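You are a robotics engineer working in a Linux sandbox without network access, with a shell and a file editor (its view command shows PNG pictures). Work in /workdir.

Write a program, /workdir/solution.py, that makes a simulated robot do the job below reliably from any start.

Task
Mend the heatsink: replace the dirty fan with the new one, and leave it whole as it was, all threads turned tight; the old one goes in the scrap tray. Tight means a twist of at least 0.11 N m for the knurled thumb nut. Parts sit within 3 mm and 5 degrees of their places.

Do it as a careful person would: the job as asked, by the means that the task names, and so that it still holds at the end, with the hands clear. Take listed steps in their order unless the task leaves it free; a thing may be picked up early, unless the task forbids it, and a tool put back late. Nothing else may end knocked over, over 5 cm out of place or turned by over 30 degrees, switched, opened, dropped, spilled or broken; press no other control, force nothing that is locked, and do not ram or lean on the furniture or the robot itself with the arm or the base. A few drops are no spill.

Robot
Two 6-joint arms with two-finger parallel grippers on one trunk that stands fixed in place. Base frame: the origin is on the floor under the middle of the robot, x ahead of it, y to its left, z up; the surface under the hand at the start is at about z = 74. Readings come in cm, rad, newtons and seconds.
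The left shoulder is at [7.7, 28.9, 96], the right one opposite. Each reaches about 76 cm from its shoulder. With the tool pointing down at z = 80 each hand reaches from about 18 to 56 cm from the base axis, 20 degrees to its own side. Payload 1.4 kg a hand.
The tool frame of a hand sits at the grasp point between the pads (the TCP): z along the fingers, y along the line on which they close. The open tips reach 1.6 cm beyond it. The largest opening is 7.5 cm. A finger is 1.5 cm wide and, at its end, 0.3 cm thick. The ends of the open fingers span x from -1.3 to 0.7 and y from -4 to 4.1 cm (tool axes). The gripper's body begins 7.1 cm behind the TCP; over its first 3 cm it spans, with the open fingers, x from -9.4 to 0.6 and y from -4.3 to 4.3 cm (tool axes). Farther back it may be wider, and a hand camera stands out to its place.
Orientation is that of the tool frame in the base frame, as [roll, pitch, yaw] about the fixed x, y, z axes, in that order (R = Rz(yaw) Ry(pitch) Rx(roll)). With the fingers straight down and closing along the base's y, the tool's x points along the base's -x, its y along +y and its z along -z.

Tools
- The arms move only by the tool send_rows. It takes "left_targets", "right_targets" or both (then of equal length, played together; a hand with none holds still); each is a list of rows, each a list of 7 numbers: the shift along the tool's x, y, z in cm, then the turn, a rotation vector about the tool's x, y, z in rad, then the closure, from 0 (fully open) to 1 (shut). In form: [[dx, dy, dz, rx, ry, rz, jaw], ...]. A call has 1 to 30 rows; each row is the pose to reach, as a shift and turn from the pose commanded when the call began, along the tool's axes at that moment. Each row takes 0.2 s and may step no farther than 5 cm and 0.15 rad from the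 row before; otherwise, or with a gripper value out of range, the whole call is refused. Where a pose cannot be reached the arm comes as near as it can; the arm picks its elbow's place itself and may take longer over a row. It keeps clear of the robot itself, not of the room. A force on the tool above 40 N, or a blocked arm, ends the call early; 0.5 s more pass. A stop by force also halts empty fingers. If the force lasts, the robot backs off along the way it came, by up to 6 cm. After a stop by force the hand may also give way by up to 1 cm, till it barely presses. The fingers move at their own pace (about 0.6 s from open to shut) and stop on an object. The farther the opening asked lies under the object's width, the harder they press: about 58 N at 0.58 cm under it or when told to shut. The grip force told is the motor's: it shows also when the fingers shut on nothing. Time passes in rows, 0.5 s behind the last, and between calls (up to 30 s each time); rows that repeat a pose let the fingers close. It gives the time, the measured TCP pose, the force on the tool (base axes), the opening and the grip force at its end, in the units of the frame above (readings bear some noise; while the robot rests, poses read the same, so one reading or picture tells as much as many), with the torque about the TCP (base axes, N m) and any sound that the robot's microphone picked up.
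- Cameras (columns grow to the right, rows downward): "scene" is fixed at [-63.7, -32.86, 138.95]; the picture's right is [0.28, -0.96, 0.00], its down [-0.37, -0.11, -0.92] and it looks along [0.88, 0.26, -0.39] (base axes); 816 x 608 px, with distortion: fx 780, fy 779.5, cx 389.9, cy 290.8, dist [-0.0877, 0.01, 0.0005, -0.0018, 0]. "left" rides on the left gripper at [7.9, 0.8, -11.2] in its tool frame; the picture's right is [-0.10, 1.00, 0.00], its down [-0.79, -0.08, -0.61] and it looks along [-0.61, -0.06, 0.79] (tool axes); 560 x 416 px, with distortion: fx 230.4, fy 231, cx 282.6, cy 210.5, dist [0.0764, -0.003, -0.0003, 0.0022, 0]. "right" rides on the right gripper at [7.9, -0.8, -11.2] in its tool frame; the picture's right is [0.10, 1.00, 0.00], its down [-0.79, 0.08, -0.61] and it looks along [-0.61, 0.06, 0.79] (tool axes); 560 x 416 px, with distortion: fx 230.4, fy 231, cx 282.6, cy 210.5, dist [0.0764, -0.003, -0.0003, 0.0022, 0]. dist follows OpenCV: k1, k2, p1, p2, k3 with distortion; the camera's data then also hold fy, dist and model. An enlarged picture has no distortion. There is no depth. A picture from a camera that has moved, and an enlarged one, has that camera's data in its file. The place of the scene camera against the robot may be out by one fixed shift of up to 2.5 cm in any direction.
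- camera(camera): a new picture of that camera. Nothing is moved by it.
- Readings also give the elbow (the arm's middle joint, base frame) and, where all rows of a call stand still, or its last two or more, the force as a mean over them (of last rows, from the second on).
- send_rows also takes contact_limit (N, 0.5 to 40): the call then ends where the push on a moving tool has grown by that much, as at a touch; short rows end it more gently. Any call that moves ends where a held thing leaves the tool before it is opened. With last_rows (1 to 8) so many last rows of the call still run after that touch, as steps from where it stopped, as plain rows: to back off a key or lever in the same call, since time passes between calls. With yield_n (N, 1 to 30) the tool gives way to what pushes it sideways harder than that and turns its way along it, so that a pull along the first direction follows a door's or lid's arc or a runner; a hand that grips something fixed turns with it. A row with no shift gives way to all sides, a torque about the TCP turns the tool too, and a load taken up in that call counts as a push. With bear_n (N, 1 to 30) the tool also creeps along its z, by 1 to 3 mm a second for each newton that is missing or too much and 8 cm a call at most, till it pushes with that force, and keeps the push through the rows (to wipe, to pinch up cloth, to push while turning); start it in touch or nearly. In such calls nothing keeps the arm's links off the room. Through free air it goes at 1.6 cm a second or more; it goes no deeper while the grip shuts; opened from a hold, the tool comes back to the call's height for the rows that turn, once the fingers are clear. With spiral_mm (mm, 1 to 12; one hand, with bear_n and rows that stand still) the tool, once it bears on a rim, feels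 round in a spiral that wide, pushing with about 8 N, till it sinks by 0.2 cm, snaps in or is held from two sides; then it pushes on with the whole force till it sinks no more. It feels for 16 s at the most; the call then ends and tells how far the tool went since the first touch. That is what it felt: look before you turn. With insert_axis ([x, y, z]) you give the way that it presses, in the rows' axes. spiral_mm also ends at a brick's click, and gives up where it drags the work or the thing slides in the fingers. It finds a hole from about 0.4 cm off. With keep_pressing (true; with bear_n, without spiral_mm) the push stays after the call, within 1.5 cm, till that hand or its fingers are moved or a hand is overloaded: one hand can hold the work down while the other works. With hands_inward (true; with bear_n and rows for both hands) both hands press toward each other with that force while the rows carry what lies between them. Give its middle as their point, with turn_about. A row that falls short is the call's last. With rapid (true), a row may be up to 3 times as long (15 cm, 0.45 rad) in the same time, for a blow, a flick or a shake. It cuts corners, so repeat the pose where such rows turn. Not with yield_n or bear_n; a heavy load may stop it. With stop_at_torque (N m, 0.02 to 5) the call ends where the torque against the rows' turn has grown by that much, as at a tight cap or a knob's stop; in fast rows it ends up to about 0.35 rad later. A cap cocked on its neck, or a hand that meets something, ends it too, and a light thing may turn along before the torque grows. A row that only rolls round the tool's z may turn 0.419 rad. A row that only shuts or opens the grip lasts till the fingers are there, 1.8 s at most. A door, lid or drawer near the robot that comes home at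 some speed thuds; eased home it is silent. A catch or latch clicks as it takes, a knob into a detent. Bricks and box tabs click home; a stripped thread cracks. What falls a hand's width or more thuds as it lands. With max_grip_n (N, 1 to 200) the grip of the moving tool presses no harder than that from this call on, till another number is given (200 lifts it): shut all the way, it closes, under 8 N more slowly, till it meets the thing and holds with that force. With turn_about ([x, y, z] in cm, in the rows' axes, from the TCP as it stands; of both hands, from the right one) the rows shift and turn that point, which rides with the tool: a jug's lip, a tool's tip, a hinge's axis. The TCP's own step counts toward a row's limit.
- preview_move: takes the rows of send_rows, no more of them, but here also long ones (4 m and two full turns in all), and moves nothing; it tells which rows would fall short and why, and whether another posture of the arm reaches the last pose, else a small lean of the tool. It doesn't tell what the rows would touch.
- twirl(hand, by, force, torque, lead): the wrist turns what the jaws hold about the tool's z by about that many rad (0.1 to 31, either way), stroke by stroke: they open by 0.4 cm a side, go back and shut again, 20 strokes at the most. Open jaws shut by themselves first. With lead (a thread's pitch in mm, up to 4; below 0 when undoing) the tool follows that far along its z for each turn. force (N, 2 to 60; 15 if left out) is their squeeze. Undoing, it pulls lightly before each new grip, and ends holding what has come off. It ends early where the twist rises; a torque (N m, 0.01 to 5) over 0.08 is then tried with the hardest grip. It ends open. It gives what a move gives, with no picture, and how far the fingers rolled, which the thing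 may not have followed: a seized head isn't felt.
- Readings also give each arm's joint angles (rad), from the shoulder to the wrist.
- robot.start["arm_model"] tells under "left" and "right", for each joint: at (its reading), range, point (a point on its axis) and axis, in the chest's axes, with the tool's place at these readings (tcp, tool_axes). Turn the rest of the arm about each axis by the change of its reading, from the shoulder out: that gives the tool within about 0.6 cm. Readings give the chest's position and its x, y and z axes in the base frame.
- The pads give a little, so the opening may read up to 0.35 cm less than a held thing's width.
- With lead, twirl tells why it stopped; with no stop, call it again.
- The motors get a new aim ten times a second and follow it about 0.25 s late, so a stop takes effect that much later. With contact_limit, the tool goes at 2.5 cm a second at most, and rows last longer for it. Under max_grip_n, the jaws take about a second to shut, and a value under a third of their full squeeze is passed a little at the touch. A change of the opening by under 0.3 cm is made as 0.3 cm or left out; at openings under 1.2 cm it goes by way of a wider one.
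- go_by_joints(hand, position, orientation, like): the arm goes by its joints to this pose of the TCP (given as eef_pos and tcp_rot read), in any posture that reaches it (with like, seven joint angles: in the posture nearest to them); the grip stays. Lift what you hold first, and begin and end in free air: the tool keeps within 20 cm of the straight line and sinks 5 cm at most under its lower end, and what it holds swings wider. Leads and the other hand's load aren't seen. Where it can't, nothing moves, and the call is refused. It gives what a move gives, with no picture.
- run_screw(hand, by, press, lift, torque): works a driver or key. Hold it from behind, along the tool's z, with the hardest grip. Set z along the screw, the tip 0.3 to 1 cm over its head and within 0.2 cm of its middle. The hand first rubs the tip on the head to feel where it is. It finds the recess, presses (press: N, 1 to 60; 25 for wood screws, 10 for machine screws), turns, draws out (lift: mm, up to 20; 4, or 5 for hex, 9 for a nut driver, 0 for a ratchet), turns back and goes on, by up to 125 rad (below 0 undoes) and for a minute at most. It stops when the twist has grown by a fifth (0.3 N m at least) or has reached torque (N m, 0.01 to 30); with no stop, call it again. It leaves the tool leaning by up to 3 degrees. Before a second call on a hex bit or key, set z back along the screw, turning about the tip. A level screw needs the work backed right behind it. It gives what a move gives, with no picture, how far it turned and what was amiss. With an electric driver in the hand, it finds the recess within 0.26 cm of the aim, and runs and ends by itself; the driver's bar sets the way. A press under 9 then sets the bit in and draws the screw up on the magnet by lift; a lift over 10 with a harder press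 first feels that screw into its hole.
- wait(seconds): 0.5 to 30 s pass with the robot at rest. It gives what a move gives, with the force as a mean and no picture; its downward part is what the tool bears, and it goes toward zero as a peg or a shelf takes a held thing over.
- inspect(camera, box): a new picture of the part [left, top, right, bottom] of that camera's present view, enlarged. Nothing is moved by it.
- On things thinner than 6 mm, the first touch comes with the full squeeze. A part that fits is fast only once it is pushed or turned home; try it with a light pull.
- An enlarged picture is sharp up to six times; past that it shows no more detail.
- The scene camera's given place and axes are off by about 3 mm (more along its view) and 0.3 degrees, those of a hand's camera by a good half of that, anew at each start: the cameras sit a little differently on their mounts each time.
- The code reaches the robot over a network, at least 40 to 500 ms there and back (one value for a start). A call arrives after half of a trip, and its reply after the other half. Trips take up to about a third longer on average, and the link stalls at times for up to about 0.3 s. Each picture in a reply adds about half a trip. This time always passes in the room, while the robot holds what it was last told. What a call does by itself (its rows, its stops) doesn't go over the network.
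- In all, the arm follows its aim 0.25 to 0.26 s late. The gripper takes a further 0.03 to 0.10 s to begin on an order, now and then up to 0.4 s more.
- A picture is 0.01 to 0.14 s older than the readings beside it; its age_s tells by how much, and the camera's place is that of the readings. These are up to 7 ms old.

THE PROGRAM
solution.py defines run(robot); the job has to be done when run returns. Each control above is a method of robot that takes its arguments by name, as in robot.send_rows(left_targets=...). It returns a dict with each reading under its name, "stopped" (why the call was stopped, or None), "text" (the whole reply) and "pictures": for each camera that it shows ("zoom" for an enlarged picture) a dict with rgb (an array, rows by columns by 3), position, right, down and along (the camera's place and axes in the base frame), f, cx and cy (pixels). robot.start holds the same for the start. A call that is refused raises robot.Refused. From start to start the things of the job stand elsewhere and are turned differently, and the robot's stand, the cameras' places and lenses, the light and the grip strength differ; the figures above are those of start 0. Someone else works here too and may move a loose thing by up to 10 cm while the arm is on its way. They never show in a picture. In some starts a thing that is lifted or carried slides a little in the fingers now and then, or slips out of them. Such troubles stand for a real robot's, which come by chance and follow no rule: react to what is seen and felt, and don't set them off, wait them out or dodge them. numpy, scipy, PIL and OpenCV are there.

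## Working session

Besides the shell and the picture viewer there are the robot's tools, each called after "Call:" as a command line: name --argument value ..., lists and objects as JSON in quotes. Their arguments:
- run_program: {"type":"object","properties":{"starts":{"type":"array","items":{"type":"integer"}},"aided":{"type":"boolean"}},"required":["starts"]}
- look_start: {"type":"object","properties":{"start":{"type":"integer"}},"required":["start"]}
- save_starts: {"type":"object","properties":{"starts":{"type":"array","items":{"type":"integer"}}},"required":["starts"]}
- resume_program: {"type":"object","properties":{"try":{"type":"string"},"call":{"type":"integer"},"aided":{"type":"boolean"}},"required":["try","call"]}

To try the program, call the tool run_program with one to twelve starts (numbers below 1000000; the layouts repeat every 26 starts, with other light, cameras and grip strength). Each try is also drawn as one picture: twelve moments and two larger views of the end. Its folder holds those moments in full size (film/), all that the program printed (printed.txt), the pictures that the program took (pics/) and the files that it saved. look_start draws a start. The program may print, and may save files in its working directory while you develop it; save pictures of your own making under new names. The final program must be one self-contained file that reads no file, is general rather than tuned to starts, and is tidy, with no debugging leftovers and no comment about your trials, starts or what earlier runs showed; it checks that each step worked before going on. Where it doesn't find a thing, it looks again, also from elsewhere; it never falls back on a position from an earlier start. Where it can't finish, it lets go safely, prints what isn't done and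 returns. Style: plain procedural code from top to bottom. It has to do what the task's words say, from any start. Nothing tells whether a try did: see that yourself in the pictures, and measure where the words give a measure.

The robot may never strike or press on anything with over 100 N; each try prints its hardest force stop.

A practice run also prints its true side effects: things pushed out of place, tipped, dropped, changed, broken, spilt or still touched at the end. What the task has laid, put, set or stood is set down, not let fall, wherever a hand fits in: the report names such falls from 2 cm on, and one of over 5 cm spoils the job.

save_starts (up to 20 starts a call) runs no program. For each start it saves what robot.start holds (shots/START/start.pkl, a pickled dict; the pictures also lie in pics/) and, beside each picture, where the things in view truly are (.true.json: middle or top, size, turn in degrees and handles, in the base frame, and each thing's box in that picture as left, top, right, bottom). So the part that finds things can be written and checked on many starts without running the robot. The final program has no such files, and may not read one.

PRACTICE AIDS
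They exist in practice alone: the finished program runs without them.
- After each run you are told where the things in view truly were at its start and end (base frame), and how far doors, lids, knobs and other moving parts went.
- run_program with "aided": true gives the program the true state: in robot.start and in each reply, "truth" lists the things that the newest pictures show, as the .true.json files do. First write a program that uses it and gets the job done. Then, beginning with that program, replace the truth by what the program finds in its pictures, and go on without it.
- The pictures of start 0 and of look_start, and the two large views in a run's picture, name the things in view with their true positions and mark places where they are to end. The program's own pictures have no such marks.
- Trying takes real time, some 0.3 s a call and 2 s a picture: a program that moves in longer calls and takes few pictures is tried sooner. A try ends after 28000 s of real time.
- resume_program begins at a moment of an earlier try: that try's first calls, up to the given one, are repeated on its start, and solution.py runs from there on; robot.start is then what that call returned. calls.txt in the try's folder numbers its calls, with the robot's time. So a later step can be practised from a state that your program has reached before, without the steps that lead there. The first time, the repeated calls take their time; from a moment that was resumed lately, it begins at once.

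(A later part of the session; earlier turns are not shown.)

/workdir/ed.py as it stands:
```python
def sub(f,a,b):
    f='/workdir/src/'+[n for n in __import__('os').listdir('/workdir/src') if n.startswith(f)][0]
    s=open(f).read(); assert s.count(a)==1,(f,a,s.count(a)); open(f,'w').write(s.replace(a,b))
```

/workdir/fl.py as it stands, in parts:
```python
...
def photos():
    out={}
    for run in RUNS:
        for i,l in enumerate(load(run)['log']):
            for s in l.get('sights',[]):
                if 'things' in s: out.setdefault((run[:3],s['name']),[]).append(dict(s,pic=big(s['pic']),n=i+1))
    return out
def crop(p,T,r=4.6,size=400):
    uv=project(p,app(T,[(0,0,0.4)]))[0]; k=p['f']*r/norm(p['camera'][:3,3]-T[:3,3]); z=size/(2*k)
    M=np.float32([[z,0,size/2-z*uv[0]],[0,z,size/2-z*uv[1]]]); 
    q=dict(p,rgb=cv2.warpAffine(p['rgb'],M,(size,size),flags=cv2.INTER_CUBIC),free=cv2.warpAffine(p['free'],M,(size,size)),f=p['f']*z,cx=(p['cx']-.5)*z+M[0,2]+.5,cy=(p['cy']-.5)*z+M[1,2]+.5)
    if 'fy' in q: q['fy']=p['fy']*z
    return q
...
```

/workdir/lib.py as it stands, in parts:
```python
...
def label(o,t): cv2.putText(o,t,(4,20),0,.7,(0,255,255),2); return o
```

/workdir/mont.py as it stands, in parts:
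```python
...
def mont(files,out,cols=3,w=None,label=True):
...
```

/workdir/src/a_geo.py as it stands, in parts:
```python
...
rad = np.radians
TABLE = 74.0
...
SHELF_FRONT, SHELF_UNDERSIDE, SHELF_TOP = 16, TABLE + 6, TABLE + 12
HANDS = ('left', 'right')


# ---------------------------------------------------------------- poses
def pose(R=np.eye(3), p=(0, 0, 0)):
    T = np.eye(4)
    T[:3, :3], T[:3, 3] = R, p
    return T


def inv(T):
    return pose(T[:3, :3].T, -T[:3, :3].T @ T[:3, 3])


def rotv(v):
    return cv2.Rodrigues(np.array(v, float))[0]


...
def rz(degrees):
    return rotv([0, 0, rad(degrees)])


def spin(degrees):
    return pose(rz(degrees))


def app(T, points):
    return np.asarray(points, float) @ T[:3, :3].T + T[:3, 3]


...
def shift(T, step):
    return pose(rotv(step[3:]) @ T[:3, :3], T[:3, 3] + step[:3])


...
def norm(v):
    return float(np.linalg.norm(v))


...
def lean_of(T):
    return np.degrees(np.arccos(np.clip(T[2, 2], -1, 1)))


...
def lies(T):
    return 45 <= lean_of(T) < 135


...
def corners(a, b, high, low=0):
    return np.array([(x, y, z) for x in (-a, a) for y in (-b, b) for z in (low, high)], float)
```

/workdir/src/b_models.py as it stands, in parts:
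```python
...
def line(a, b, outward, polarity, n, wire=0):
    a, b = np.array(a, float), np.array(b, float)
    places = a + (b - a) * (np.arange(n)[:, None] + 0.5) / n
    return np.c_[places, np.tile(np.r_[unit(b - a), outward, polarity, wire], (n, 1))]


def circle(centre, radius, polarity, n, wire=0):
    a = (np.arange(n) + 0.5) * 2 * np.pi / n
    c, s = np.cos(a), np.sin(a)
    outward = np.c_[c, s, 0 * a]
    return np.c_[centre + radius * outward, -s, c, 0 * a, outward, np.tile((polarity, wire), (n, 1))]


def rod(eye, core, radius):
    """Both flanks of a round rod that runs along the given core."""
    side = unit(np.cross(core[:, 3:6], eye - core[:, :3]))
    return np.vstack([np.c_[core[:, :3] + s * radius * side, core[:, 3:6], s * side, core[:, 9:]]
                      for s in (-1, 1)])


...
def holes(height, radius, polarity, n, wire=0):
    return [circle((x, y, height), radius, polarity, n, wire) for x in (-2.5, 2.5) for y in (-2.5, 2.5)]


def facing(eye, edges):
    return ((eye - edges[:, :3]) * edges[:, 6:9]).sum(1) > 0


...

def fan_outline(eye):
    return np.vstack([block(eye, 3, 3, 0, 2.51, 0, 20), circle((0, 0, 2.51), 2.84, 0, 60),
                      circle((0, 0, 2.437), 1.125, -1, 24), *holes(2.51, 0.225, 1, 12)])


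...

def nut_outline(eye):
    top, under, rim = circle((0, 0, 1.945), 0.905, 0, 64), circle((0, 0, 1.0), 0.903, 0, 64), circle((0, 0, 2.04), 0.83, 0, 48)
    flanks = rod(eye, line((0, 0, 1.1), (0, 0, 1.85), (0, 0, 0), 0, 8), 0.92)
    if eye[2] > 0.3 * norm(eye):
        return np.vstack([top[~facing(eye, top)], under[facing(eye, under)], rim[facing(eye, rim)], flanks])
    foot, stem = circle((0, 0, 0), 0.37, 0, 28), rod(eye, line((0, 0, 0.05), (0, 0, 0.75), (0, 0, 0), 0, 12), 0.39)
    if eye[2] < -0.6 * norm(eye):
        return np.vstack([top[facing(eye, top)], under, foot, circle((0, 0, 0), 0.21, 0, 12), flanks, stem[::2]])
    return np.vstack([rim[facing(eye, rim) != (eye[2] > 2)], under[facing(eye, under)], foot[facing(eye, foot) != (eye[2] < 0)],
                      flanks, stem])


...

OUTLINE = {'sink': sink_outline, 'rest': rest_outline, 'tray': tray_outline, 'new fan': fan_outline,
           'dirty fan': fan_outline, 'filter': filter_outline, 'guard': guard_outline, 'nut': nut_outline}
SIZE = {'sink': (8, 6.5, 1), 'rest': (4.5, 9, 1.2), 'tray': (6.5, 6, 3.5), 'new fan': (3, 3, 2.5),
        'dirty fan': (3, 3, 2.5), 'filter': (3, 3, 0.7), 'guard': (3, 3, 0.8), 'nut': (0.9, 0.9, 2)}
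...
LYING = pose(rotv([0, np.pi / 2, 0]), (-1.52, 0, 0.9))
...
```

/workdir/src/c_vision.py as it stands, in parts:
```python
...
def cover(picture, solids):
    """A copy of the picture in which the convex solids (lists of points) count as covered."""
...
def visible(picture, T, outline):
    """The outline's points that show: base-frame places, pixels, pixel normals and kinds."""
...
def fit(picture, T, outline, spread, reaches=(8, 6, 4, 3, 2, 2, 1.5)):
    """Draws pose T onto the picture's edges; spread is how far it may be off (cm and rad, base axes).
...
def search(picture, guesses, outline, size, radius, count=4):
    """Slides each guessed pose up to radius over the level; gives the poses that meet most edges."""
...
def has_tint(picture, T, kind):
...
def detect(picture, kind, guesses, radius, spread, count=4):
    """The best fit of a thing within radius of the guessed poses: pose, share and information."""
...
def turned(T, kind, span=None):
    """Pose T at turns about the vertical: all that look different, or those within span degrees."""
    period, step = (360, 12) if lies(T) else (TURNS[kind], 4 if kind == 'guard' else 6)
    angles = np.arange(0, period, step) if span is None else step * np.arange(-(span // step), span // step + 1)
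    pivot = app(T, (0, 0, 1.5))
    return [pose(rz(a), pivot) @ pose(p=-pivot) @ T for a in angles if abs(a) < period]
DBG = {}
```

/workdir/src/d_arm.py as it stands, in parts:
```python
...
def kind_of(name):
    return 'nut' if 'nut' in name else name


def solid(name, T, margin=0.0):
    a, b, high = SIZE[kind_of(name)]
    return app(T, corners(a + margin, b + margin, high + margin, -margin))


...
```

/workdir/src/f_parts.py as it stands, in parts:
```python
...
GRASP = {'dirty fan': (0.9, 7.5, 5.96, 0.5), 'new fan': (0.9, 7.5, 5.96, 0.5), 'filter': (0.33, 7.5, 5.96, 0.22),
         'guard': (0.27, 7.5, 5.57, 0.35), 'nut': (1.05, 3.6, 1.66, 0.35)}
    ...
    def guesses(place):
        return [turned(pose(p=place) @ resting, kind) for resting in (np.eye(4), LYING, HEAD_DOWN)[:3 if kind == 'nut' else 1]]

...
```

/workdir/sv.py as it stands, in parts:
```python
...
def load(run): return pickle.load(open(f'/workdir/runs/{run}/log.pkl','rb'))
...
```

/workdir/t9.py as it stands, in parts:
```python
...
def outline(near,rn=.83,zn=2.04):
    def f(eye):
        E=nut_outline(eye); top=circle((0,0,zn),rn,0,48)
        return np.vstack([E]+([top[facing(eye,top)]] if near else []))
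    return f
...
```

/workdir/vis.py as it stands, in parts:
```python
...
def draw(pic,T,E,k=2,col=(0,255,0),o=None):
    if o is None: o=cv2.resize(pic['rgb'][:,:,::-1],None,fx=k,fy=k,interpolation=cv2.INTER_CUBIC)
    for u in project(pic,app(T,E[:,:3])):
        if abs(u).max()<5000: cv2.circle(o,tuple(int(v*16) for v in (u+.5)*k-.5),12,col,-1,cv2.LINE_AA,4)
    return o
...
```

View /workdir/m1.png

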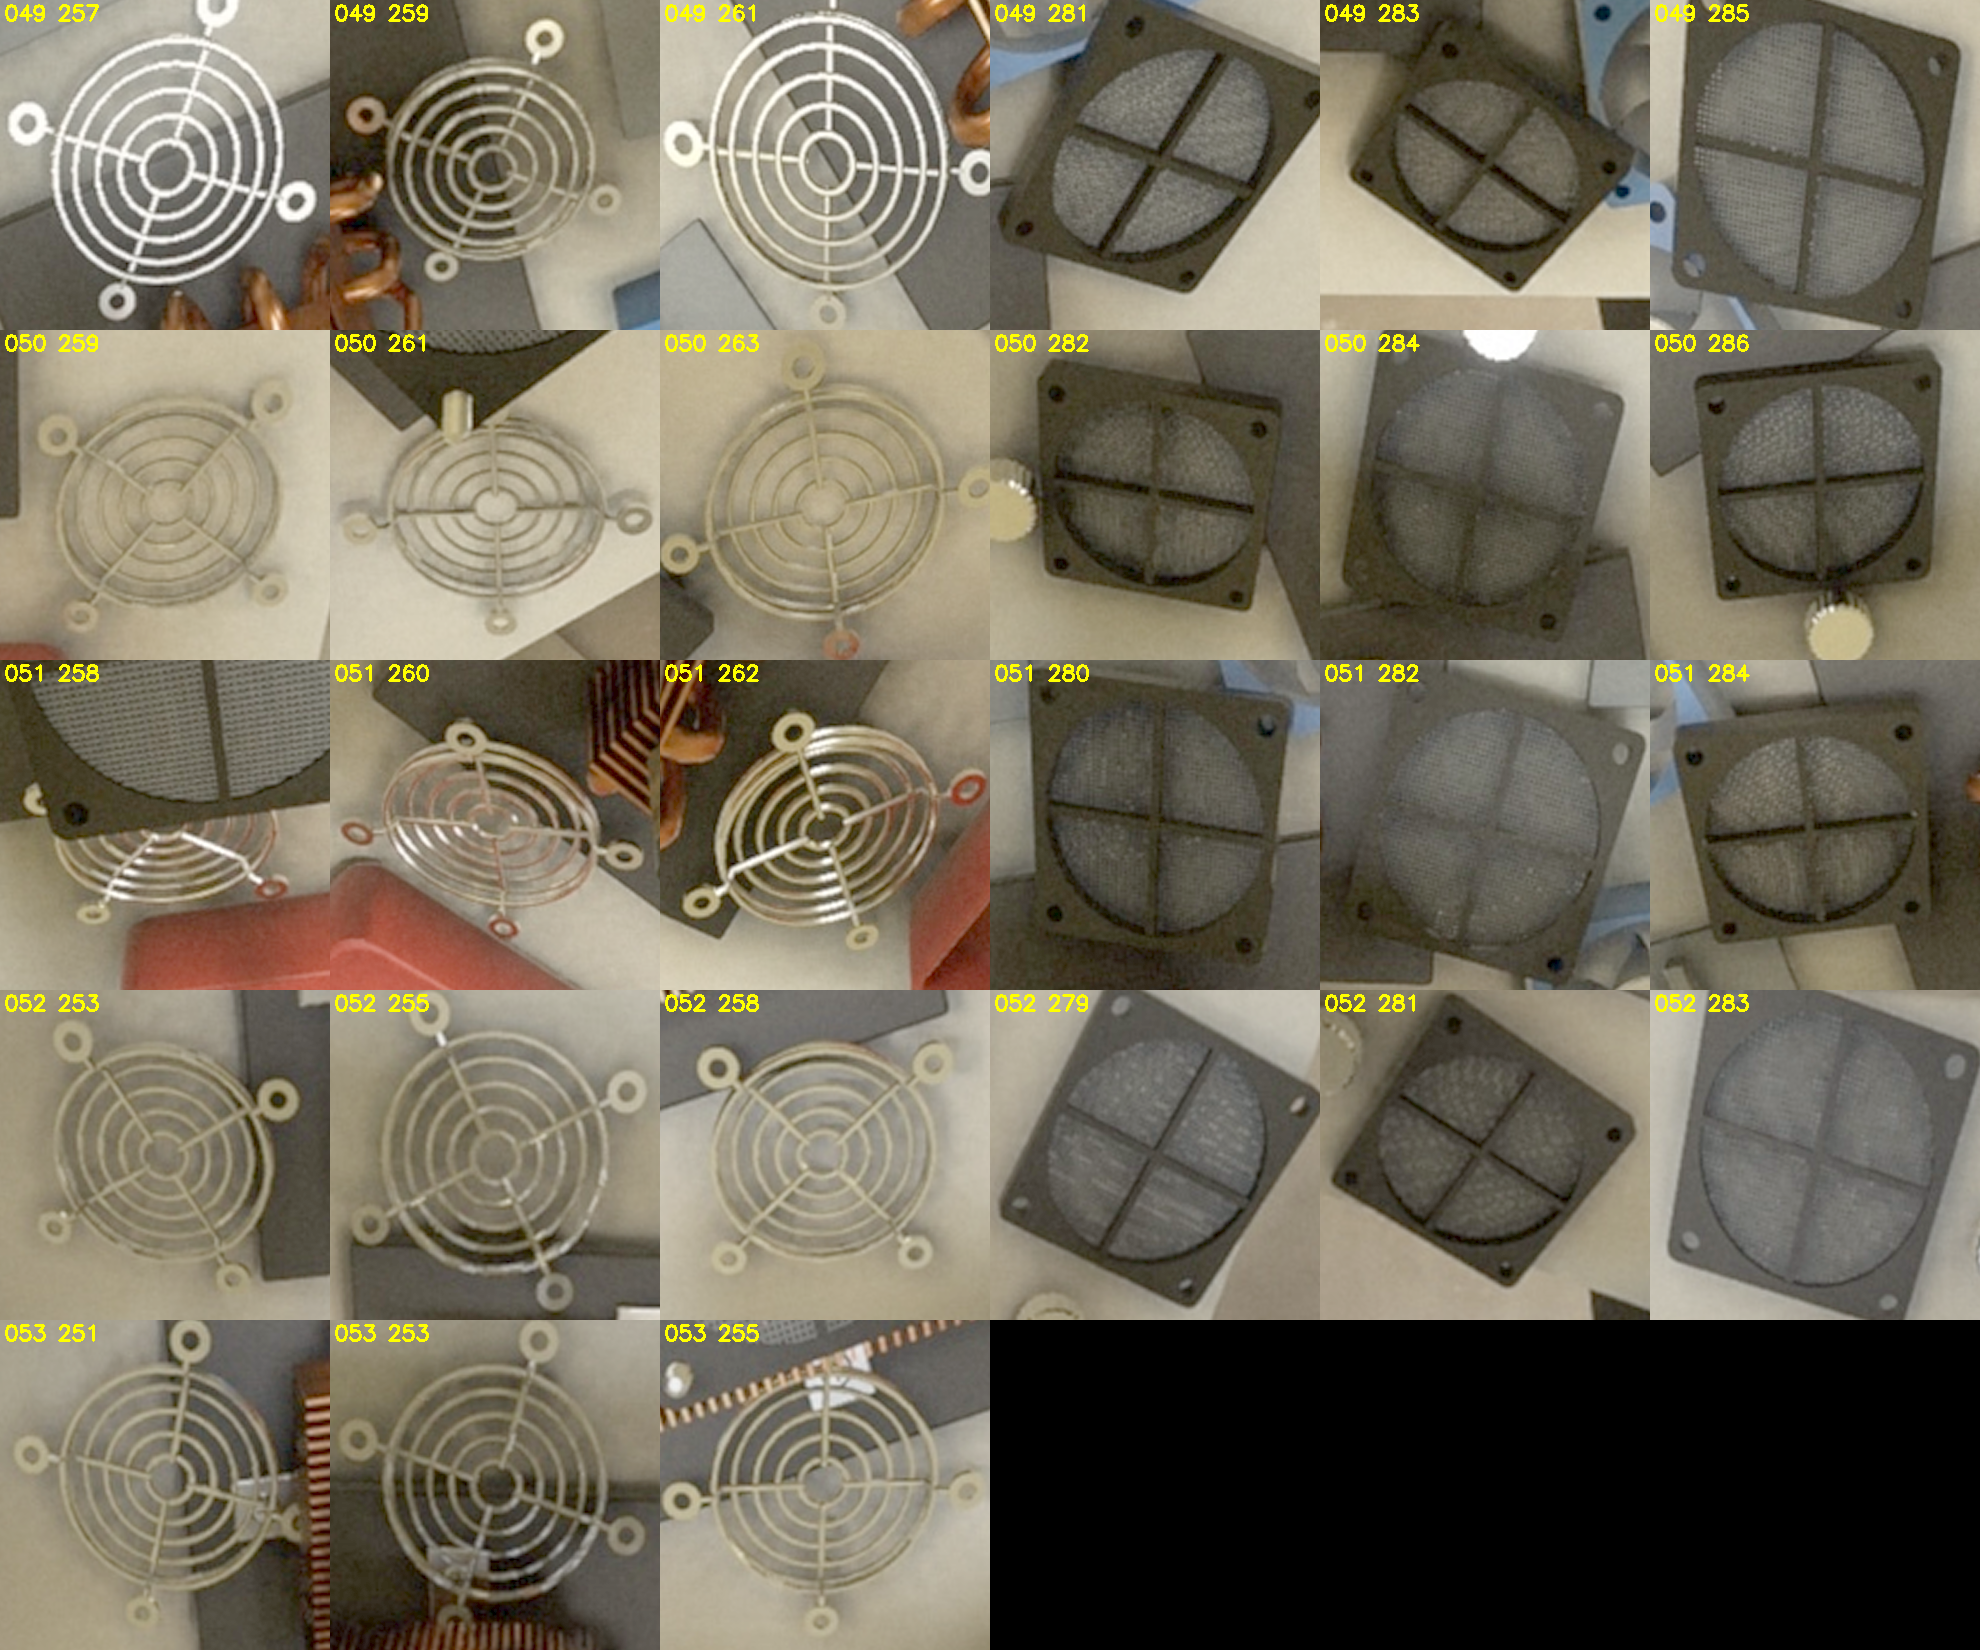

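```bash
cd /workdir && python3 - <<'EOF'
from ed import sub
s=open('src/b_models.py').read()
a=s.index('def fan_outline'); b=s.index('def nut_outline')
new='''def frame(eye, high, polarity, n):
    """The edges that bound a square part against its background, from whatever side it is seen."""
    edges = [line(rz(a) @ (3, -2.6, z), rz(a) @ (3, 2.6, z), rz(a) @ (1, 0, s), polarity, n) for a in SQUARE
             for z, s in ((0, -1), (high, 1)) if ((rz(-a) @ eye)[0] > 3) != (s * (eye[2] - z) > 0)]
    for a in SQUARE if abs(eye[2]) < 0.6 * norm(eye) else ():
        if (rz(-a) @ eye > 3)[:2].sum() == 1:
            flanks = rod(eye, line(rz(a) @ (2.55, 2.55, 0), rz(a) @ (2.55, 2.55, high), (0, 0, 0), polarity, int(5 * high)), 0.45)
            edges.append(flanks[flanks[:, 6:9] @ rz(a) @ (1, 1, 0) > 0])
    return edges


def cross(inner, outer, half, height, polarity, n):
    return [line(rz(a) @ (inner, half * s, height), rz(a) @ (outer, half * s, height), rz(a) @ (0, s, 0), polarity, n)
            for a in SQUARE for s in (-1, 1)]


def fan_outline(eye):
    edges = frame(eye, 2.51, 0, 20)
    if eye[2] - 2.5 > 0.25 * norm(eye):
        edges += [circle((0, 0, 2.51), 2.84, 0, 60), circle((0, 0, 2.437), 1.125, -1, 24), *holes(2.51, 0.225, 1, 12)]
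    elif eye[2] < -0.25 * norm(eye):
        edges += [circle((0, 0, 0), 2.84, 0, 60), circle((0, 0, 0), PAR['hub'], -1, 16), *holes(0, 0.225, 1, 12),
                  *cross(1.3, 2.7, PAR['strut'], 0, -1, 5)]
    return np.vstack(edges)


def filter_outline(eye):
    edges = frame(eye, 0.71, 1, 24)
    if eye[2] > 0:
        return np.vstack([*edges, circle((0, 0, 0.62), 2.683, -1, 48), *cross(0.3, 2.5, 0.1, 0.62, 1, 6), *holes(0.71, 0.225, 1, 8)])
    mesh, bars = circle((0, 0, PAR['mesh']), 2.683, -1, 48), np.vstack(cross(0.3, 2.3, PAR['barw'], PAR['mesh'], 1, 6))
    mesh[facing(eye, mesh), 2] = 0
    bars[~facing(eye, bars), 2] = PAR['bar']
    return np.vstack([*edges, mesh, bars, *holes(0, 0.225, 1, 8)])


def guard_outline(eye):
    rings = [circle((0, 0, 0.735), radius, 0, n, 0.077)
             for radius, n in ((0.597, 16), (1.147, 24), (1.697, 32), (2.247, 32), (2.738, 32))]
    spokes = [line((0.5 * x, 0.5 * y, 0.59), (1.7 * x, 1.7 * y, 0.59), (x, -y, 0), 0, 12, 0.077)
              for x in (-1, 1) for y in (-1, 1)]
    face, back = (0.168, 0.02) if eye[2] > 0 else (0.02, 0.168)
    eyelets = np.vstack(holes(face, 0.46, 0, 16))
    eyelets[facing(eye, eyelets), 2] = back
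    return np.vstack([*rings, *spokes, eyelets, *holes(face, 0.227, 0, 10)])


'''
open('src/b_models.py','w').write(s[:a]+new+s[b:]+"PAR=dict(hub=1.15,strut=0.12,mesh=0.55,barw=0.1,bar=0.35)\n")
sub('a',"HANDS = ('left', 'right')\n","HANDS = ('left', 'right')\nSQUARE = (0, 90, 180, 270)\n")
EOF
cat > fl2.py <<'EOF'
from fl import *
import time
def flipped(kind): return pose(rotv([0,np.pi,0]),(0,0,SIZE[kind][2]))
def mfit(ps,T,f):
    R=[fit(p,T,f,(1,1,1,.2,.2,.2)) for p in ps]; return R
if __name__=='__main__':
    P=photos(); B={}
    for (run,name),ss in P.items():
        R=[]
        for s in ss:
            for k,base in enumerate((np.eye(4),flipped(name))):
                G=[pose(p=s['T'][:3,3]+[0,0,3*np.sin(rad(l))])@pose(rotv(rz(d)@[rad(l),0,0]))@spin(a)@base for l,ds in ((0,[0]),(25,range(0,360,45))) for d in ds for a in range(0,90,8)]
                T,sh,_=detect(s['pic'],name,G,10,(1,1,1,.2,.2,.2),12); R.append((sh,T,s['n'],k))
        print(run,name,' | '.join(f"{n}:{k} {sh:.2f} {T[0,3]:.1f} {T[1,3]:.1f} {T[2,3]:.1f} L{lean_of(T):.0f}" for sh,T,n,k in R))
        B[run,name]=max(R,key=lambda r:r[0])[1]
    pickle.dump(B,open('fallen.pkl','wb'))
EOF
time python3 fl2.py
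```

```text
049 guard 257:0 0.99 40.1 -15.2 75.0 L5 | 257:1 0.81 39.9 -15.4 76.1 L157 | 259:0 0.93 40.2 -15.2 75.0 L5 | 259:1 0.67 40.6 -15.7 76.7 L137 | 261:0 0.98 40.2 -15.1 75.0 L6 | 261:1 0.78 40.2 -15.0 76.2 L167
049 filter 281:0 0.72 32.4 -8.0 75.5 L21 | 281:1 0.88 32.5 -7.8 76.1 L160 | 283:0 0.62 32.6 -7.9 75.4 L20 | 283:1 0.75 32.7 -7.7 76.1 L160 | 285:0 0.64 32.6 -8.0 75.4 L19 | 285:1 0.52 32.6 -7.6 75.8 L155
049 dirty fan 307:0 0.82 50.6 1.6 76.1 L44 | 307:1 0.48 49.4 0.6 77.9 L151 | 309:0 0.45 50.1 1.4 75.8 L27 | 309:1 0.36 49.7 0.6 77.7 L152 | 311:0 0.43 50.7 1.5 75.9 L42 | 311:1 0.30 49.3 0.9 78.2 L156
049 new fan 327:0 0.34 46.7 -0.9 76.0 L30 | 327:1 0.27 47.7 -0.0 78.1 L150 | 329:0 0.27 46.9 -1.2 76.1 L27 | 329:1 0.26 47.3 -0.6 77.1 L176 | 331:0 0.34 46.7 -1.0 76.1 L30 | 331:1 0.26 47.8 -0.4 76.4 L174
050 guard 259:0 0.55 43.6 4.2 73.3 L1 | 259:1 0.69 43.7 4.4 74.3 L177 | 261:0 0.53 43.6 4.2 73.4 L1 | 261:1 0.72 43.6 4.2 74.9 L180 | 263:0 0.49 43.5 4.1 73.6 L5 | 263:1 0.65 43.4 4.2 75.0 L177
050 filter 282:0 0.67 47.7 -18.3 74.9 L11 | 282:1 0.79 47.9 -18.3 75.5 L170 | 284:0 0.50 47.9 -18.2 74.8 L12 | 284:1 0.51 47.9 -18.3 75.6 L169 | 286:0 0.64 47.8 -18.1 74.7 L10 | 286:1 0.81 47.9 -18.1 75.4 L170
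050 dirty fan 307:0 0.84 35.0 -14.6 75.8 L25 | 307:1 0.28 35.8 -15.6 76.9 L170 | 309:0 0.84 35.2 -14.6 75.8 L25 | 309:1 0.29 35.5 -16.1 77.3 L154 | 311:0 0.00 37.8 -7.7 74.3 L0 | 311:1 0.40 35.8 -15.7 78.1 L152
051 guard 258:0 0.18 51.4 1.3 76.2 L24 | 258:1 0.37 52.6 -3.3 76.2 L153 | 260:0 0.21 53.5 -0.3 75.9 L25 | 260:1 0.82 52.9 -4.0 75.5 L162 | 262:0 0.56 52.4 -4.3 74.4 L20 | 262:1 0.84 52.9 -4.0 75.6 L162
051 filter 280:0 0.47 36.8 -13.9 75.3 L16 | 280:1 0.60 37.2 -13.8 76.3 L167 | 282:0 0.50 36.9 -13.7 75.9 L12 | 282:1 0.42 37.3 -14.0 76.6 L158 | 284:0 0.50 36.9 -13.7 75.9 L12 | 284:1 0.66 37.0 -13.8 76.6 L168
051 dirty fan 304:0 0.50 46.6 -10.5 75.5 L25 | 304:1 0.38 45.8 -8.7 77.8 L154 | 306:0 0.43 43.7 -8.2 75.3 L25 | 306:1 0.43 45.0 -8.7 77.5 L153 | 309:0 0.52 49.0 -7.2 75.3 L24 | 309:1 0.33 51.6 -6.6 77.9 L151
051 new fan 324:0 0.83 54.6 -23.9 74.0 L0 | 324:1 0.25 54.8 -24.7 76.7 L178 | 326:0 0.00 48.6 -16.0 74.3 L0 | 326:1 0.00 48.6 -16.0 76.8 L180 | 329:0 0.82 54.6 -23.8 74.1 L1 | 329:1 0.25 55.2 -24.3 77.3 L157
052 guard 253:0 0.62 46.0 -4.4 73.9 L13 | 253:1 0.89 46.2 -4.6 75.3 L168 | 255:0 0.81 46.0 -4.3 74.5 L28 | 255:1 0.95 46.2 -4.6 75.4 L168 | 258:0 0.67 45.9 -4.3 74.0 L13 | 258:1 0.91 46.1 -4.6 75.4 L167
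052 filter 279:0 0.66 25.0 3.7 73.9 L1 | 279:1 0.81 25.0 3.7 74.6 L179 | 281:0 0.66 25.1 3.7 73.7 L2 | 281:1 0.75 25.0 3.7 74.4 L177 | 283:0 0.59 25.1 3.7 74.0 L1 | 283:1 0.76 25.1 3.7 74.7 L179
052 dirty fan 315:0 0.50 43.5 7.7 75.3 L30 | 315:1 0.41 42.7 6.9 77.7 L155 | 317:0 0.86 43.5 7.7 75.9 L41 | 317:1 0.90 42.3 6.5 77.8 L139 | 319:0 0.42 43.7 7.9 76.4 L31 | 319:1 0.42 43.0 6.8 77.8 L155
052 new fan 337:0 0.81 37.4 -12.9 74.7 L13 | 337:1 0.47 37.9 -13.5 76.2 L170 | 339:0 0.85 37.4 -13.0 74.7 L11 | 339:1 0.43 37.7 -13.4 77.0 L171 | 341:0 0.82 37.3 -12.8 74.7 L13 | 341:1 0.81 37.6 -13.3 77.2 L167
053 guard 251:0 0.67 41.3 -6.7 74.2 L26 | 251:1 0.90 41.0 -7.0 75.9 L167 | 253:0 0.80 40.8 -6.8 75.1 L28 | 253:1 0.92 41.1 -7.0 76.1 L167 | 255:0 0.60 40.8 -6.8 74.6 L14 | 255:1 0.82 41.1 -7.0 76.0 L167
053 new fan 293:0 0.88 23.9 -6.2 74.1 L1 | 293:1 0.25 23.4 -6.9 77.8 L153 | 295:0 0.78 24.0 -6.1 74.1 L1 | 295:1 0.37 23.3 -6.5 75.8 L161 | 297:0 0.83 23.8 -6.1 74.1 L0 | 297:1 0.36 23.5 -6.4 76.7 L162
real	1m27.128s
user	1m25.207s
sys	0m2.045s
```

```bash
cd /workdir && python3 - <<'EOF'
from ed import sub
sub('c',"""    centre, eye = app(guesses[0], (0, 0, size[2])), picture['camera'][:3, 3]
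""","""    eye = picture['camera'][:3, 3]
    level = np.median(app(guesses[0], outline(app(inv(guesses[0]), eye))[:, :3])[:, 2])
    centre = np.r_[app(guesses[0], (0, 0, size[2] / 2))[:2], level]
""")
EOF
cat > fl3.py <<'EOF'
from fl2 import *
P=photos(); B=pickle.load(open('fallen.pkl','rb'))
del B['051','dirty fan'], B['049','new fan']
D=[]
for (run,name),T in B.items():
    if (run,name)!=('049','guard') and lean_of(T)<90: T=T@flipped(name)
    for s in P[run,name]:
        best=max((fit(s['pic'],shift(T,np.r_[d,0,0,0]),OUTLINE[name],(1,1,1,.2,.2,.2)) for d in [(0,0,0),(.15,0,0),(-.15,0,0),(0,.15,0),(0,-.15,0)]),key=lambda r:r[1])
        if visible(s['pic'],best[0],OUTLINE[name])[4].mean()>.6 and best[1]>.4: D.append((run,name,s['n'],s['pic'],best[0]))
pickle.dump(D,open('fallenD.pkl','wb'))
ims=[]
for run,name,n,p,T in D:
    if name!='guard':
        q=crop(p,T,size=300); T2,sh,_=fit(p,T,OUTLINE[name],(1,1,1,.2,.2,.2),(3,2,1.5)); o=draw(q,T2,OUTLINE[name],o=gam(q),k=1,inl=DBG['inl'])
        up_=fit(p,T2@flipped(name),OUTLINE[name],(1,1,1,.2,.2,.2))[1]
        ims.append(label(o,f"{run} {n} {sh:.2f} up {up_:.2f}"))
mont(ims[::2],'m1.png',5)
EOF
python3 fl3.py
```

```text
(no output)
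```

View /workdir/m1.png

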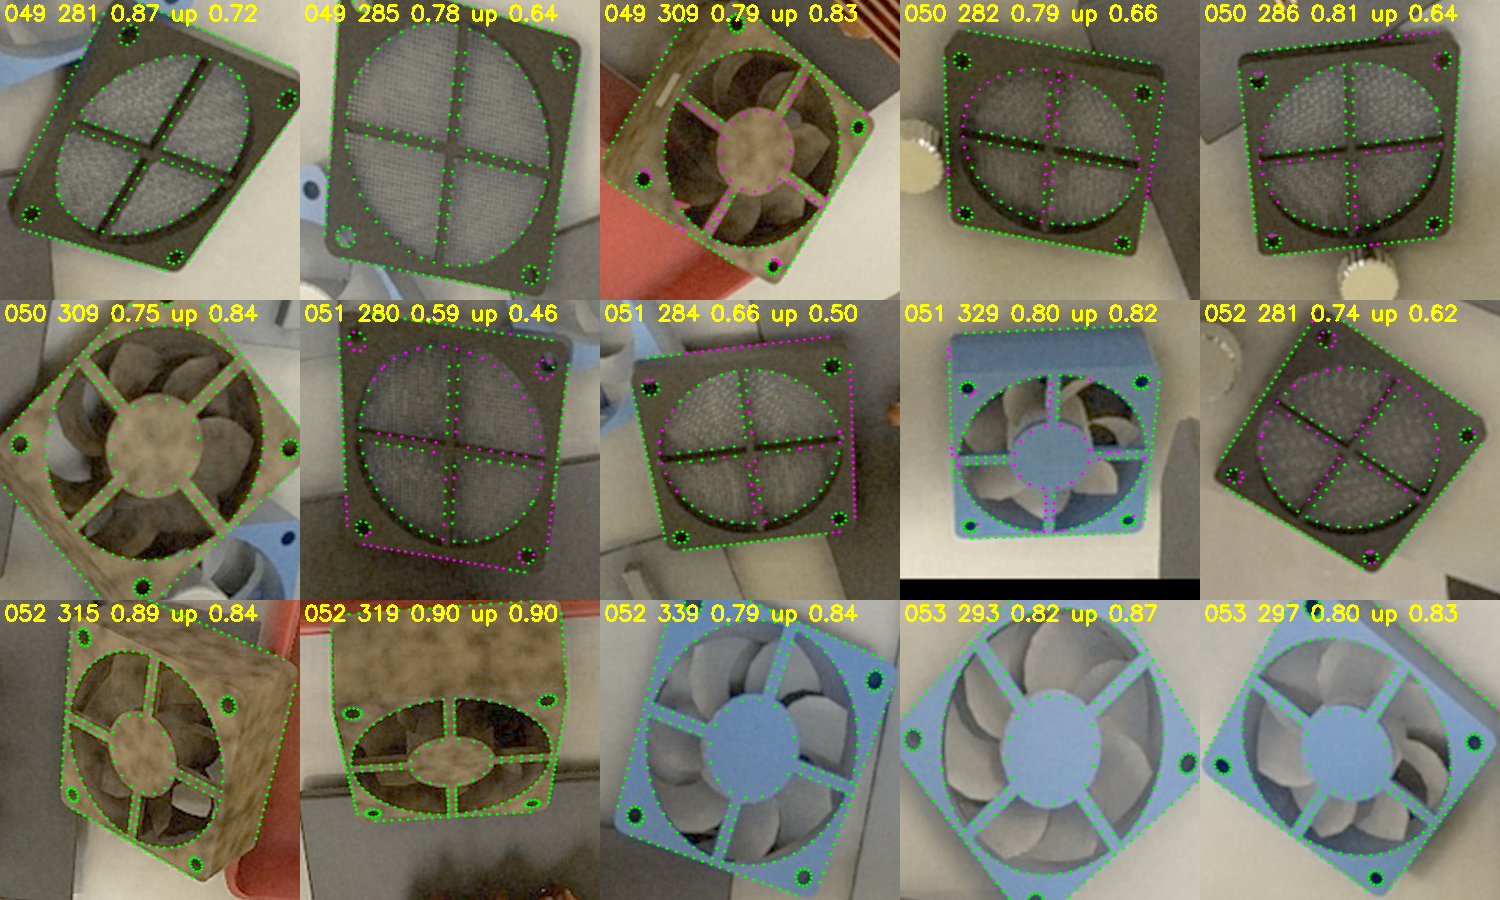

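```bash
cd /workdir && sed -i "s/circle((0, 0, 0), PAR\['hub'\], -1, 16)/circle((0, 0, 0), PAR['hub'], 0, 16)/; s/PAR\['strut'\], 0, -1, 5)/PAR['strut'], 0, 0, 5)/; s/circle((0, 0, 2.437), 1.125, -1, 24)/circle((0, 0, PAR['lz']), PAR['lab'], PAR['lp'], 24)/; s/^PAR=dict(/PAR=dict(lz=2.437,lab=1.125,lp=-1,/" src/b_models.py && cat > fl4.py <<'EOF'
from fl2 import *
D=pickle.load(open('fallenD.pkl','rb'))
U=[]
for run in ('048_start322','048_start324','048_start325','048_start328','048_start330'):
    for i,l in enumerate(load(run)['log']):
        for s in l.get('sights',[]):
            if s['name'] in('new fan','dirty fan','filter','guard') and s['share']>.6: U.append((run,s['name'],i,big(s['pic']),s['T']))
U=U[::2]; pickle.dump(U,open('uprightD.pkl','wb'))
def score(D,names): return np.mean([fit(p,T,OUTLINE[n],(1,1,1,.2,.2,.2),(3,2,1.5))[1] for r,n,i,p,T in D if n in names])
for key,vals,DD,names in (('hub',(1.1,1.15,1.2,1.25,1.3),D,('new fan','dirty fan')),('strut',(.12,.14,.16,.18,.2),D,('new fan','dirty fan')),('mesh',(.45,.5,.55,.6,.65),D,('filter',)),('bar',(.25,.3,.35,.4,.45,.5),D,('filter',)),('barw',(.06,.08,.1,.12),D,('filter',)),
      ('lab',(1.05,1.125,1.16,1.2,1.25),U,('new fan',)),('lz',(2.3,2.37,2.44,2.5),U,('new fan',)),('lab',(1.05,1.125,1.16,1.2,1.25),U,('dirty fan',))):
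    r=[]
    for v in vals: PAR[key]=v; r.append(score(DD,names))
    PAR[key]=vals[int(np.argmax(r))]; print(key,names,vals,np.round(r,3).tolist())
EOF
python3 fl4.py
```

```text
hub ('new fan', 'dirty fan') (1.1, 1.15, 1.2, 1.25, 1.3) [0.818, 0.813, 0.831, 0.874, 0.846]
strut ('new fan', 'dirty fan') (0.12, 0.14, 0.16, 0.18, 0.2) [0.874, 0.931, 0.945, 0.946, 0.914]
mesh ('filter',) (0.45, 0.5, 0.55, 0.6, 0.65) [0.706, 0.716, 0.721, 0.701, 0.665]
bar ('filter',) (0.25, 0.3, 0.35, 0.4, 0.45, 0.5) [0.722, 0.718, 0.721, 0.722, 0.717, 0.709]
barw ('filter',) (0.06, 0.08, 0.1, 0.12) [0.671, 0.699, 0.722, 0.728]
lab ('new fan',) (1.05, 1.125, 1.16, 1.2, 1.25) [0.808, 0.812, 0.884, 0.845, 0.833]
lz ('new fan',) (2.3, 2.37, 2.44, 2.5) [0.839, 0.854, 0.884, 0.851]
lab ('dirty fan',) (1.05, 1.125, 1.16, 1.2, 1.25) [0.8, 0.912, 0.864, 0.806, 0.816]
```

```bash
cd /workdir && python3 - <<'EOF'
from ed import sub
sub('b',"def fan_outline(eye):","def fan_outline(eye, label=1.125):")
sub('b',"circle((0, 0, PAR['lz']), PAR['lab'], PAR['lp'], 24)","circle((0, 0, 2.437), label, -1, 24)")
sub('b',"""circle((0, 0, 0), PAR['hub'], 0, 16), *holes(0, 0.225, 1, 12),
                  *cross(1.3, 2.7, PAR['strut'], 0, 0, 5)]""","""circle((0, 0, 0), 1.26, 0, 16), *holes(0, 0.225, 1, 12), *cross(1.35, 2.7, 0.17, 0, 0, 5)]""")
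sub('b',"""    mesh, bars = circle((0, 0, PAR['mesh']), 2.683, -1, 48), np.vstack(cross(0.3, 2.3, PAR['barw'], PAR['mesh'], 1, 6))
    mesh[facing(eye, mesh), 2] = 0
    bars[~facing(eye, bars), 2] = PAR['bar']
    return np.vstack([*edges, mesh, bars, *holes(0, 0.225, 1, 8)])""","""    rim, mesh, bars = circle((0, 0, 0), 2.683, 0, 48), circle((0, 0, 0.53), 2.683, -1, 48), np.vstack(cross(0.3, 2.3, 0.11, 0.53, 1, 6))
    bars[~facing(eye, bars), 2] = 0.38
    return np.vstack([*edges, rim, mesh[~facing(eye, mesh)], bars, *holes(0, 0.225, 1, 8)])""")
sub('b',"""'tray': tray_outline, 'new fan': fan_outline,
           'dirty fan': fan_outline, 'filter'""","""'tray': tray_outline, 'new fan': lambda eye: fan_outline(eye, 1.17),
           'dirty fan': fan_outline, 'filter'""")
s=open('src/b_models.py').read(); open('src/b_models.py','w').write(s[:s.index('PAR=dict(')])
EOF
cat > fl5.py <<'EOF'
from fl2 import *
for f in ('fallenD','uprightD'):
    D=pickle.load(open(f+'.pkl','rb')); R={}
    for r,n,i,p,T in D:
        a=fit(p,T,OUTLINE[n],(1,1,1,.2,.2,.2)); b=max(fit(p,a[0]@flipped(n),OUTLINE[n],(1,1,1,.2,.2,.2),re)[1] for re in ((8,6,4,3,2,2,1.5),(3,2,1.5)))
        R.setdefault(n,[]).append((a[1],a[1]-b))
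    for n in R: r=np.array(R[n]); print(f,n,len(r),'share',np.percentile(r[:,0],[0,20,50]),'margin',np.sort(r[:,1])[:6],np.median(r[:,1]).round(2))
EOF
python3 fl5.py
```

```text
fallenD guard 15 share [0.53 0.72 0.89] margin [0.12 0.16 0.16 0.16 0.2  0.22] 0.27
fallenD filter 12 share [0.54 0.63 0.75] margin [0.03 0.05 0.12 0.12 0.13 0.14] 0.14
fallenD dirty fan 9 share [0.93 0.95 0.96] margin [0.08 0.1  0.11 0.11 0.12 0.12] 0.12
fallenD new fan 8 share [0.9  0.91 0.93] margin [0.06 0.07 0.08 0.08 0.1  0.11] 0.09
uprightD guard 40 share [0.72 0.79 0.82] margin [0.38 0.4  0.4  0.41 0.41 0.43] 0.48
uprightD filter 29 share [0.61 0.69 0.79] margin [0.02 0.03 0.04 0.04 0.06 0.07] 0.12
uprightD dirty fan 10 share [0.78 0.86 0.91] margin [0.16 0.19 0.2  0.2  0.2  0.21] 0.2
uprightD new fan 22 share [0.78 0.85 0.92] margin [0.13 0.14 0.14 0.14 0.14 0.14] 0.15
```

```bash
cd /workdir && python3 - <<'EOF'
from ed import sub
sub('b',"""    edges = frame(eye, 2.51, 0, 20)
    if eye[2] - 2.5 > 0.25 * norm(eye):
        edges += [circle((0, 0, 2.51), 2.84, 0, 60), circle((0, 0, 2.437), label, -1, 24), *holes(2.51, 0.225, 1, 12)]
    elif eye[2] < -0.25 * norm(eye):
        edges += [circle((0, 0, 0), 2.84, 0, 60), circle((0, 0, 0), 1.26, 0, 16), *holes(0, 0.225, 1, 12), *cross(1.35, 2.7, 0.17, 0, 0, 5)]
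    return np.vstack(edges)
""","""    face = 2.51 if eye[2] > 1.25 else 0
    hub = [circle((0, 0, 2.437), label, -1, 24)] if face else [circle((0, 0, 0), 1.26, 0, 16), *cross(1.35, 2.7, 0.17, 0, 0, 5)]
    return np.vstack([*frame(eye, 2.51, 0, 20), circle((0, 0, face), 2.84, 0, 60), *hub, *holes(face, 0.225, 1, 12)])
""")
sub('b',"""HEAD_DOWN = pose(rotv([0, np.pi, 0]), (0, 0, 2.04))
""","""

def tipped(kind, lean, turn=0):
    \"\"\"A part that leans by so many degrees, in a level frame on the ground under its middle.\"\"\"
    R = rotv([0, rad(lean), 0]) @ rz(turn)
    box = corners(*SIZE[kind]) @ R.T
    return pose(R, -np.r_[box.mean(0)[:2], box[:, 2].min()])


def restings(kind):
    \"\"\"The ways in which a part that has fallen may come to rest.\"\"\"
    if kind == 'nut':
        return [np.eye(4), LYING, tipped(kind, 180)]
    return ([tipped(kind, lean) for lean in np.arange(0, 181, 22.5)]
            + [tipped(kind, lean, turn) for lean in (22, 158) for turn in (22, 45, 68)])
""")
sub('c',"period, step = (360, 12) if lies(T) else","period, step = (360, 12) if abs(T[2, 2]) < 0.95 and (span is None or lies(T)) else")
sub('c',"pivot = app(T, (0, 0, 1.5))","pivot = app(T, (0, 0, 1.5 if kind == 'nut' else SIZE[kind][2] / 2))")
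EOF
cat > fl6.py <<'EOF'
from fl2 import *
def faces(picture,T):
    eye=app(inv(T),picture['camera'][:3,3]); return abs(eye[2]-1)>0.3*norm(eye)
def groups(picture,kind,place):
    G=[[T for T in turned(pose(p=place)@R,kind) if faces(picture,T)] for R in restings(kind)]
    return [g for g in G if g]
P=photos(); slack=(1,1,1,.2,.2,.2)
for k,((run,name),ss) in enumerate(P.items()):
    if k%2!=int(sys.argv[1]): continue
    for s in ss:
        t=time.time(); th=s['things']; sink=th['sink']
        known=[solid(o,th[o],.2) for o in th if kind_of(o) in GRASP and o!=name and (th[o][2,3]>77 or 'nut' in o or (o=='new fan'))]
        p=cover(s['pic'],known+[app(sink,b) for b in (corners(4.2,4,6,1),corners(6,2.8,4.5,1))])
        spot=s['T'][:3,3]
        H=[fit(p,T,OUTLINE[name],slack) for g in groups(p,name,spot) for T in search(p,g,OUTLINE[name],SIZE[name],12,3)]
        H=[h for h in sorted(H,key=lambda r:-r[1]) if faces(p,h[0]) and has_tint(p,h[0],name) and visible(p,h[0],OUTLINE[name])[4].mean()>.45]
        t1=time.time()-t; out=[]; places=[]
        for hint,sh,_ in H:
            c=app(hint,(0,0,SIZE[name][2]/2)); place=np.r_[c[:2],TABLE+.3]
            if sh<.3 or len(places)>1 or any(norm(place-o)<2 for o in places): continue
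            places.append(place)
            T,sh2,_=max((detect(p,name,g,2.5,slack,3) for g in groups(p,name,place)),key=lambda r:r[1])
            c2=app(T,(0,0,SIZE[name][2]/2))
            out.append(f"{sh:.2f} ({c[0]:.1f} {c[1]:.1f} {c[2]:.1f}) L{lean_of(hint):.0f} -> {sh2:.2f} ({c2[0]:.1f} {c2[1]:.1f} {c2[2]:.1f}) L{lean_of(T):.0f} v{visible(p,T,OUTLINE[name])[4].mean():.1f}")
        print(run,name,s['n'],' | '.join(out),f't {t1:.0f} {time.time()-t:.0f}',flush=True)
EOF
(OMP_NUM_THREADS=1 python3 fl6.py 0 > o0.txt 2>&1 & OMP_NUM_THREADS=1 python3 fl6.py 1 > o1.txt 2>&1; wait); sort o0.txt o1.txt
```

```text
049 dirty fan 307 0.96 (50.0 1.0 77.0) L136 -> 0.96 (50.0 1.0 77.0) L136 v1.0 t 5 8
049 dirty fan 309 0.96 (49.9 1.1 77.0) L136 -> 0.96 (49.9 1.1 77.0) L136 v1.0 | 0.31 (52.4 8.6 78.4) L103 -> 0.32 (52.2 11.2 76.5) L22 v0.7 t 4 10
049 dirty fan 311 0.93 (49.9 0.9 77.0) L136 -> 0.93 (49.9 0.9 77.0) L136 v1.0 | 0.33 (52.3 0.1 73.9) L9 -> 0.93 (49.9 0.9 77.0) L136 v1.0 t 6 14
049 filter 281 0.89 (32.5 -7.9 75.8) L160 -> 0.89 (32.5 -7.9 75.8) L160 v0.9 t 4 7
049 filter 283 0.75 (32.7 -7.8 75.8) L160 -> 0.76 (32.7 -7.8 75.8) L160 v0.9 t 4 7
049 filter 285 0.83 (32.6 -7.9 75.8) L160 -> 0.83 (32.6 -7.9 75.8) L160 v0.9 t 4 6
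049 guard 257 0.99 (40.1 -15.2 75.4) L6 -> 0.99 (40.1 -15.2 75.4) L6 v0.8 t 4 8
049 guard 259 0.93 (40.2 -15.2 75.4) L6 -> 0.93 (40.2 -15.2 75.4) L6 v0.8 t 4 7
049 guard 261 0.98 (40.1 -15.1 75.4) L6 -> 0.98 (40.1 -15.1 75.4) L6 v0.8 t 7 11
049 new fan 327 0.84 (46.5 -1.1 78.1) L90 -> 0.84 (46.5 -1.1 78.1) L90 v0.7 | 0.31 (50.9 1.2 75.7) L175 -> 0.33 (50.9 1.2 75.7) L175 v1.0 t 4 10
049 new fan 329 0.85 (46.5 -1.1 78.1) L90 -> 0.86 (46.5 -1.1 78.1) L90 v0.7 | 0.31 (50.8 1.2 75.7) L176 -> 0.21 (48.7 1.2 77.7) L91 v1.0 t 4 8
049 new fan 331 0.80 (46.5 -1.1 78.1) L90 -> 0.81 (46.5 -1.1 78.1) L90 v0.8 t 4 7
050 dirty fan 307 0.98 (35.5 -14.9 76.9) L156 -> 0.98 (35.5 -14.9 76.9) L156 v0.7 | 0.47 (49.6 2.3 78.0) L112 -> 0.50 (49.6 2.2 77.8) L125 v0.8 t 7 13
050 dirty fan 309 0.98 (35.6 -14.9 76.9) L156 -> 0.98 (35.6 -14.9 76.9) L156 v0.7 | 0.37 (43.0 2.1 77.3) L23 -> 0.36 (42.6 0.0 79.5) L109 v1.0 t 4 14
050 dirty fan 311 0.95 (35.6 -14.9 76.9) L155 -> 0.95 (35.6 -14.9 76.9) L155 v0.7 | 0.36 (39.6 -18.2 77.9) L40 -> 0.35 (40.3 -19.5 76.9) L33 v0.7 t 6 15
050 filter 282 0.83 (47.9 -18.3 75.2) L170 -> 0.84 (47.8 -18.3 75.2) L170 v0.9 t 4 7
050 filter 284 0.56 (47.9 -18.2 75.2) L170 -> 0.56 (47.9 -18.2 75.2) L170 v0.9 t 4 6
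050 filter 286 0.83 (47.9 -18.1 75.0) L170 -> 0.83 (47.9 -18.1 75.0) L170 v0.9 t 5 8
050 guard 259 0.70 (43.7 4.4 74.0) L177 -> 0.69 (43.7 4.4 73.9) L177 v1.0 t 6 9
050 guard 261 0.79 (43.6 4.2 74.5) L180 -> 0.79 (43.6 4.2 74.4) L179 v0.9 | 0.41 (44.1 1.9 77.1) L168 -> 0.79 (43.6 4.2 74.4) L179 v0.9 t 7 15
050 guard 263 0.65 (43.4 4.1 74.6) L177 -> 0.65 (43.4 4.1 74.6) L177 v1.0 t 7 10
051 dirty fan 304 0.35 (46.7 -1.6 76.5) L18 -> 0.41 (44.0 -4.0 78.6) L151 v0.5 t 8 12
051 dirty fan 306 0.37 (46.4 -3.5 76.5) L10 -> 0.33 (46.1 -3.2 77.2) L136 v0.6 t 4 7
051 dirty fan 309 0.38 (52.4 -3.5 75.6) L7 -> 0.47 (50.9 -3.0 76.9) L22 v0.7 | 0.32 (47.6 0.3 76.9) L20 -> 0.33 (45.6 -2.1 76.8) L65 v0.8 t 8 18
051 filter 280 0.68 (37.1 -13.8 76.0) L166 -> 0.68 (37.1 -13.8 75.9) L166 v0.9 t 5 9
051 filter 282 0.52 (37.0 -13.8 76.3) L170 -> 0.52 (37.0 -13.8 76.3) L170 v0.8 | 0.43 (36.9 -21.5 73.3) L3 -> 0.43 (36.9 -21.5 73.3) L3 v1.0 t 4 10
051 filter 284 0.72 (36.9 -13.8 76.3) L168 -> 0.72 (36.9 -13.8 76.3) L168 v0.9 t 4 7
051 guard 258  t 5 5
051 guard 260 0.83 (52.8 -4.1 75.2) L162 -> 0.84 (52.8 -4.1 75.2) L162 v0.8 t 5 10
051 guard 262 0.88 (52.8 -4.1 75.2) L162 -> 0.89 (52.8 -4.1 75.2) L162 v0.9 t 7 11
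051 new fan 324 0.94 (54.6 -23.9 75.3) L180 -> 0.93 (54.6 -23.9 75.3) L180 v1.0 t 6 9
051 new fan 326  t 4 4
051 new fan 329 0.91 (54.6 -23.8 75.3) L179 -> 0.91 (54.6 -23.8 75.3) L179 v1.0 t 4 7
052 dirty fan 315 0.95 (43.0 7.1 76.8) L139 -> 0.95 (43.0 7.1 76.8) L139 v1.0 t 6 9
052 dirty fan 317 0.98 (42.9 7.1 76.9) L139 -> 0.98 (42.9 7.1 76.9) L139 v1.0 | 0.32 (43.5 12.4 76.1) L95 -> 0.28 (42.2 10.9 77.0) L91 v1.0 t 5 10
052 dirty fan 319 0.97 (43.0 7.0 76.9) L139 -> 0.97 (43.0 7.0 76.9) L139 v1.0 | 0.31 (44.4 13.8 75.5) L30 -> 0.32 (44.9 13.9 78.9) L46 v0.7 t 4 8
052 filter 279 0.79 (25.0 3.7 74.3) L179 -> 0.80 (25.0 3.7 74.3) L179 v1.0 t 4 6
052 filter 281 0.76 (25.1 3.7 74.1) L177 -> 0.75 (25.1 3.7 74.1) L177 v1.0 | 0.42 (27.1 1.8 76.9) L90 -> 0.75 (25.1 3.7 74.1) L177 v1.0 t 3 8
052 filter 283 0.71 (25.1 3.7 74.4) L180 -> 0.71 (25.1 3.7 74.4) L179 v1.0 t 4 6
052 guard 253 0.89 (46.1 -4.6 74.9) L167 -> 0.89 (46.1 -4.6 74.9) L167 v1.0 t 4 10
052 guard 255 0.95 (46.1 -4.5 75.0) L168 -> 0.95 (46.1 -4.5 75.0) L168 v1.0 t 7 10
052 guard 258 0.91 (46.0 -4.5 75.0) L167 -> 0.91 (46.0 -4.5 75.0) L167 v1.0 t 4 7
052 new fan 337 0.93 (37.5 -13.2 75.9) L167 -> 0.93 (37.5 -13.2 75.9) L167 v1.0 t 4 6
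052 new fan 339 0.98 (37.5 -13.2 75.9) L168 -> 0.98 (37.5 -13.2 75.9) L168 v1.0 t 4 8
052 new fan 341 0.93 (37.4 -13.0 76.0) L167 -> 0.94 (37.4 -13.0 76.0) L167 v1.0 t 4 7
053 guard 251 0.91 (40.9 -6.9 75.4) L167 -> 0.91 (40.9 -6.9 75.4) L167 v0.9 t 3 6
053 guard 253 0.96 (41.1 -7.0 75.7) L167 -> 0.96 (41.1 -7.0 75.7) L167 v0.9 t 4 6
053 guard 255 0.88 (41.0 -7.0 75.6) L167 -> 0.88 (41.0 -7.0 75.6) L167 v0.9 t 3 6
053 new fan 293 1.00 (23.9 -6.2 75.3) L180 -> 1.00 (23.9 -6.2 75.3) L180 v0.9 t 4 7
053 new fan 295 0.79 (24.0 -6.1 75.3) L1 -> 0.81 (24.0 -6.1 75.3) L1 v1.0 t 4 7
053 new fan 297 0.95 (23.8 -6.1 75.3) L179 -> 0.96 (23.8 -6.1 75.3) L179 v1.0 t 4 6
```

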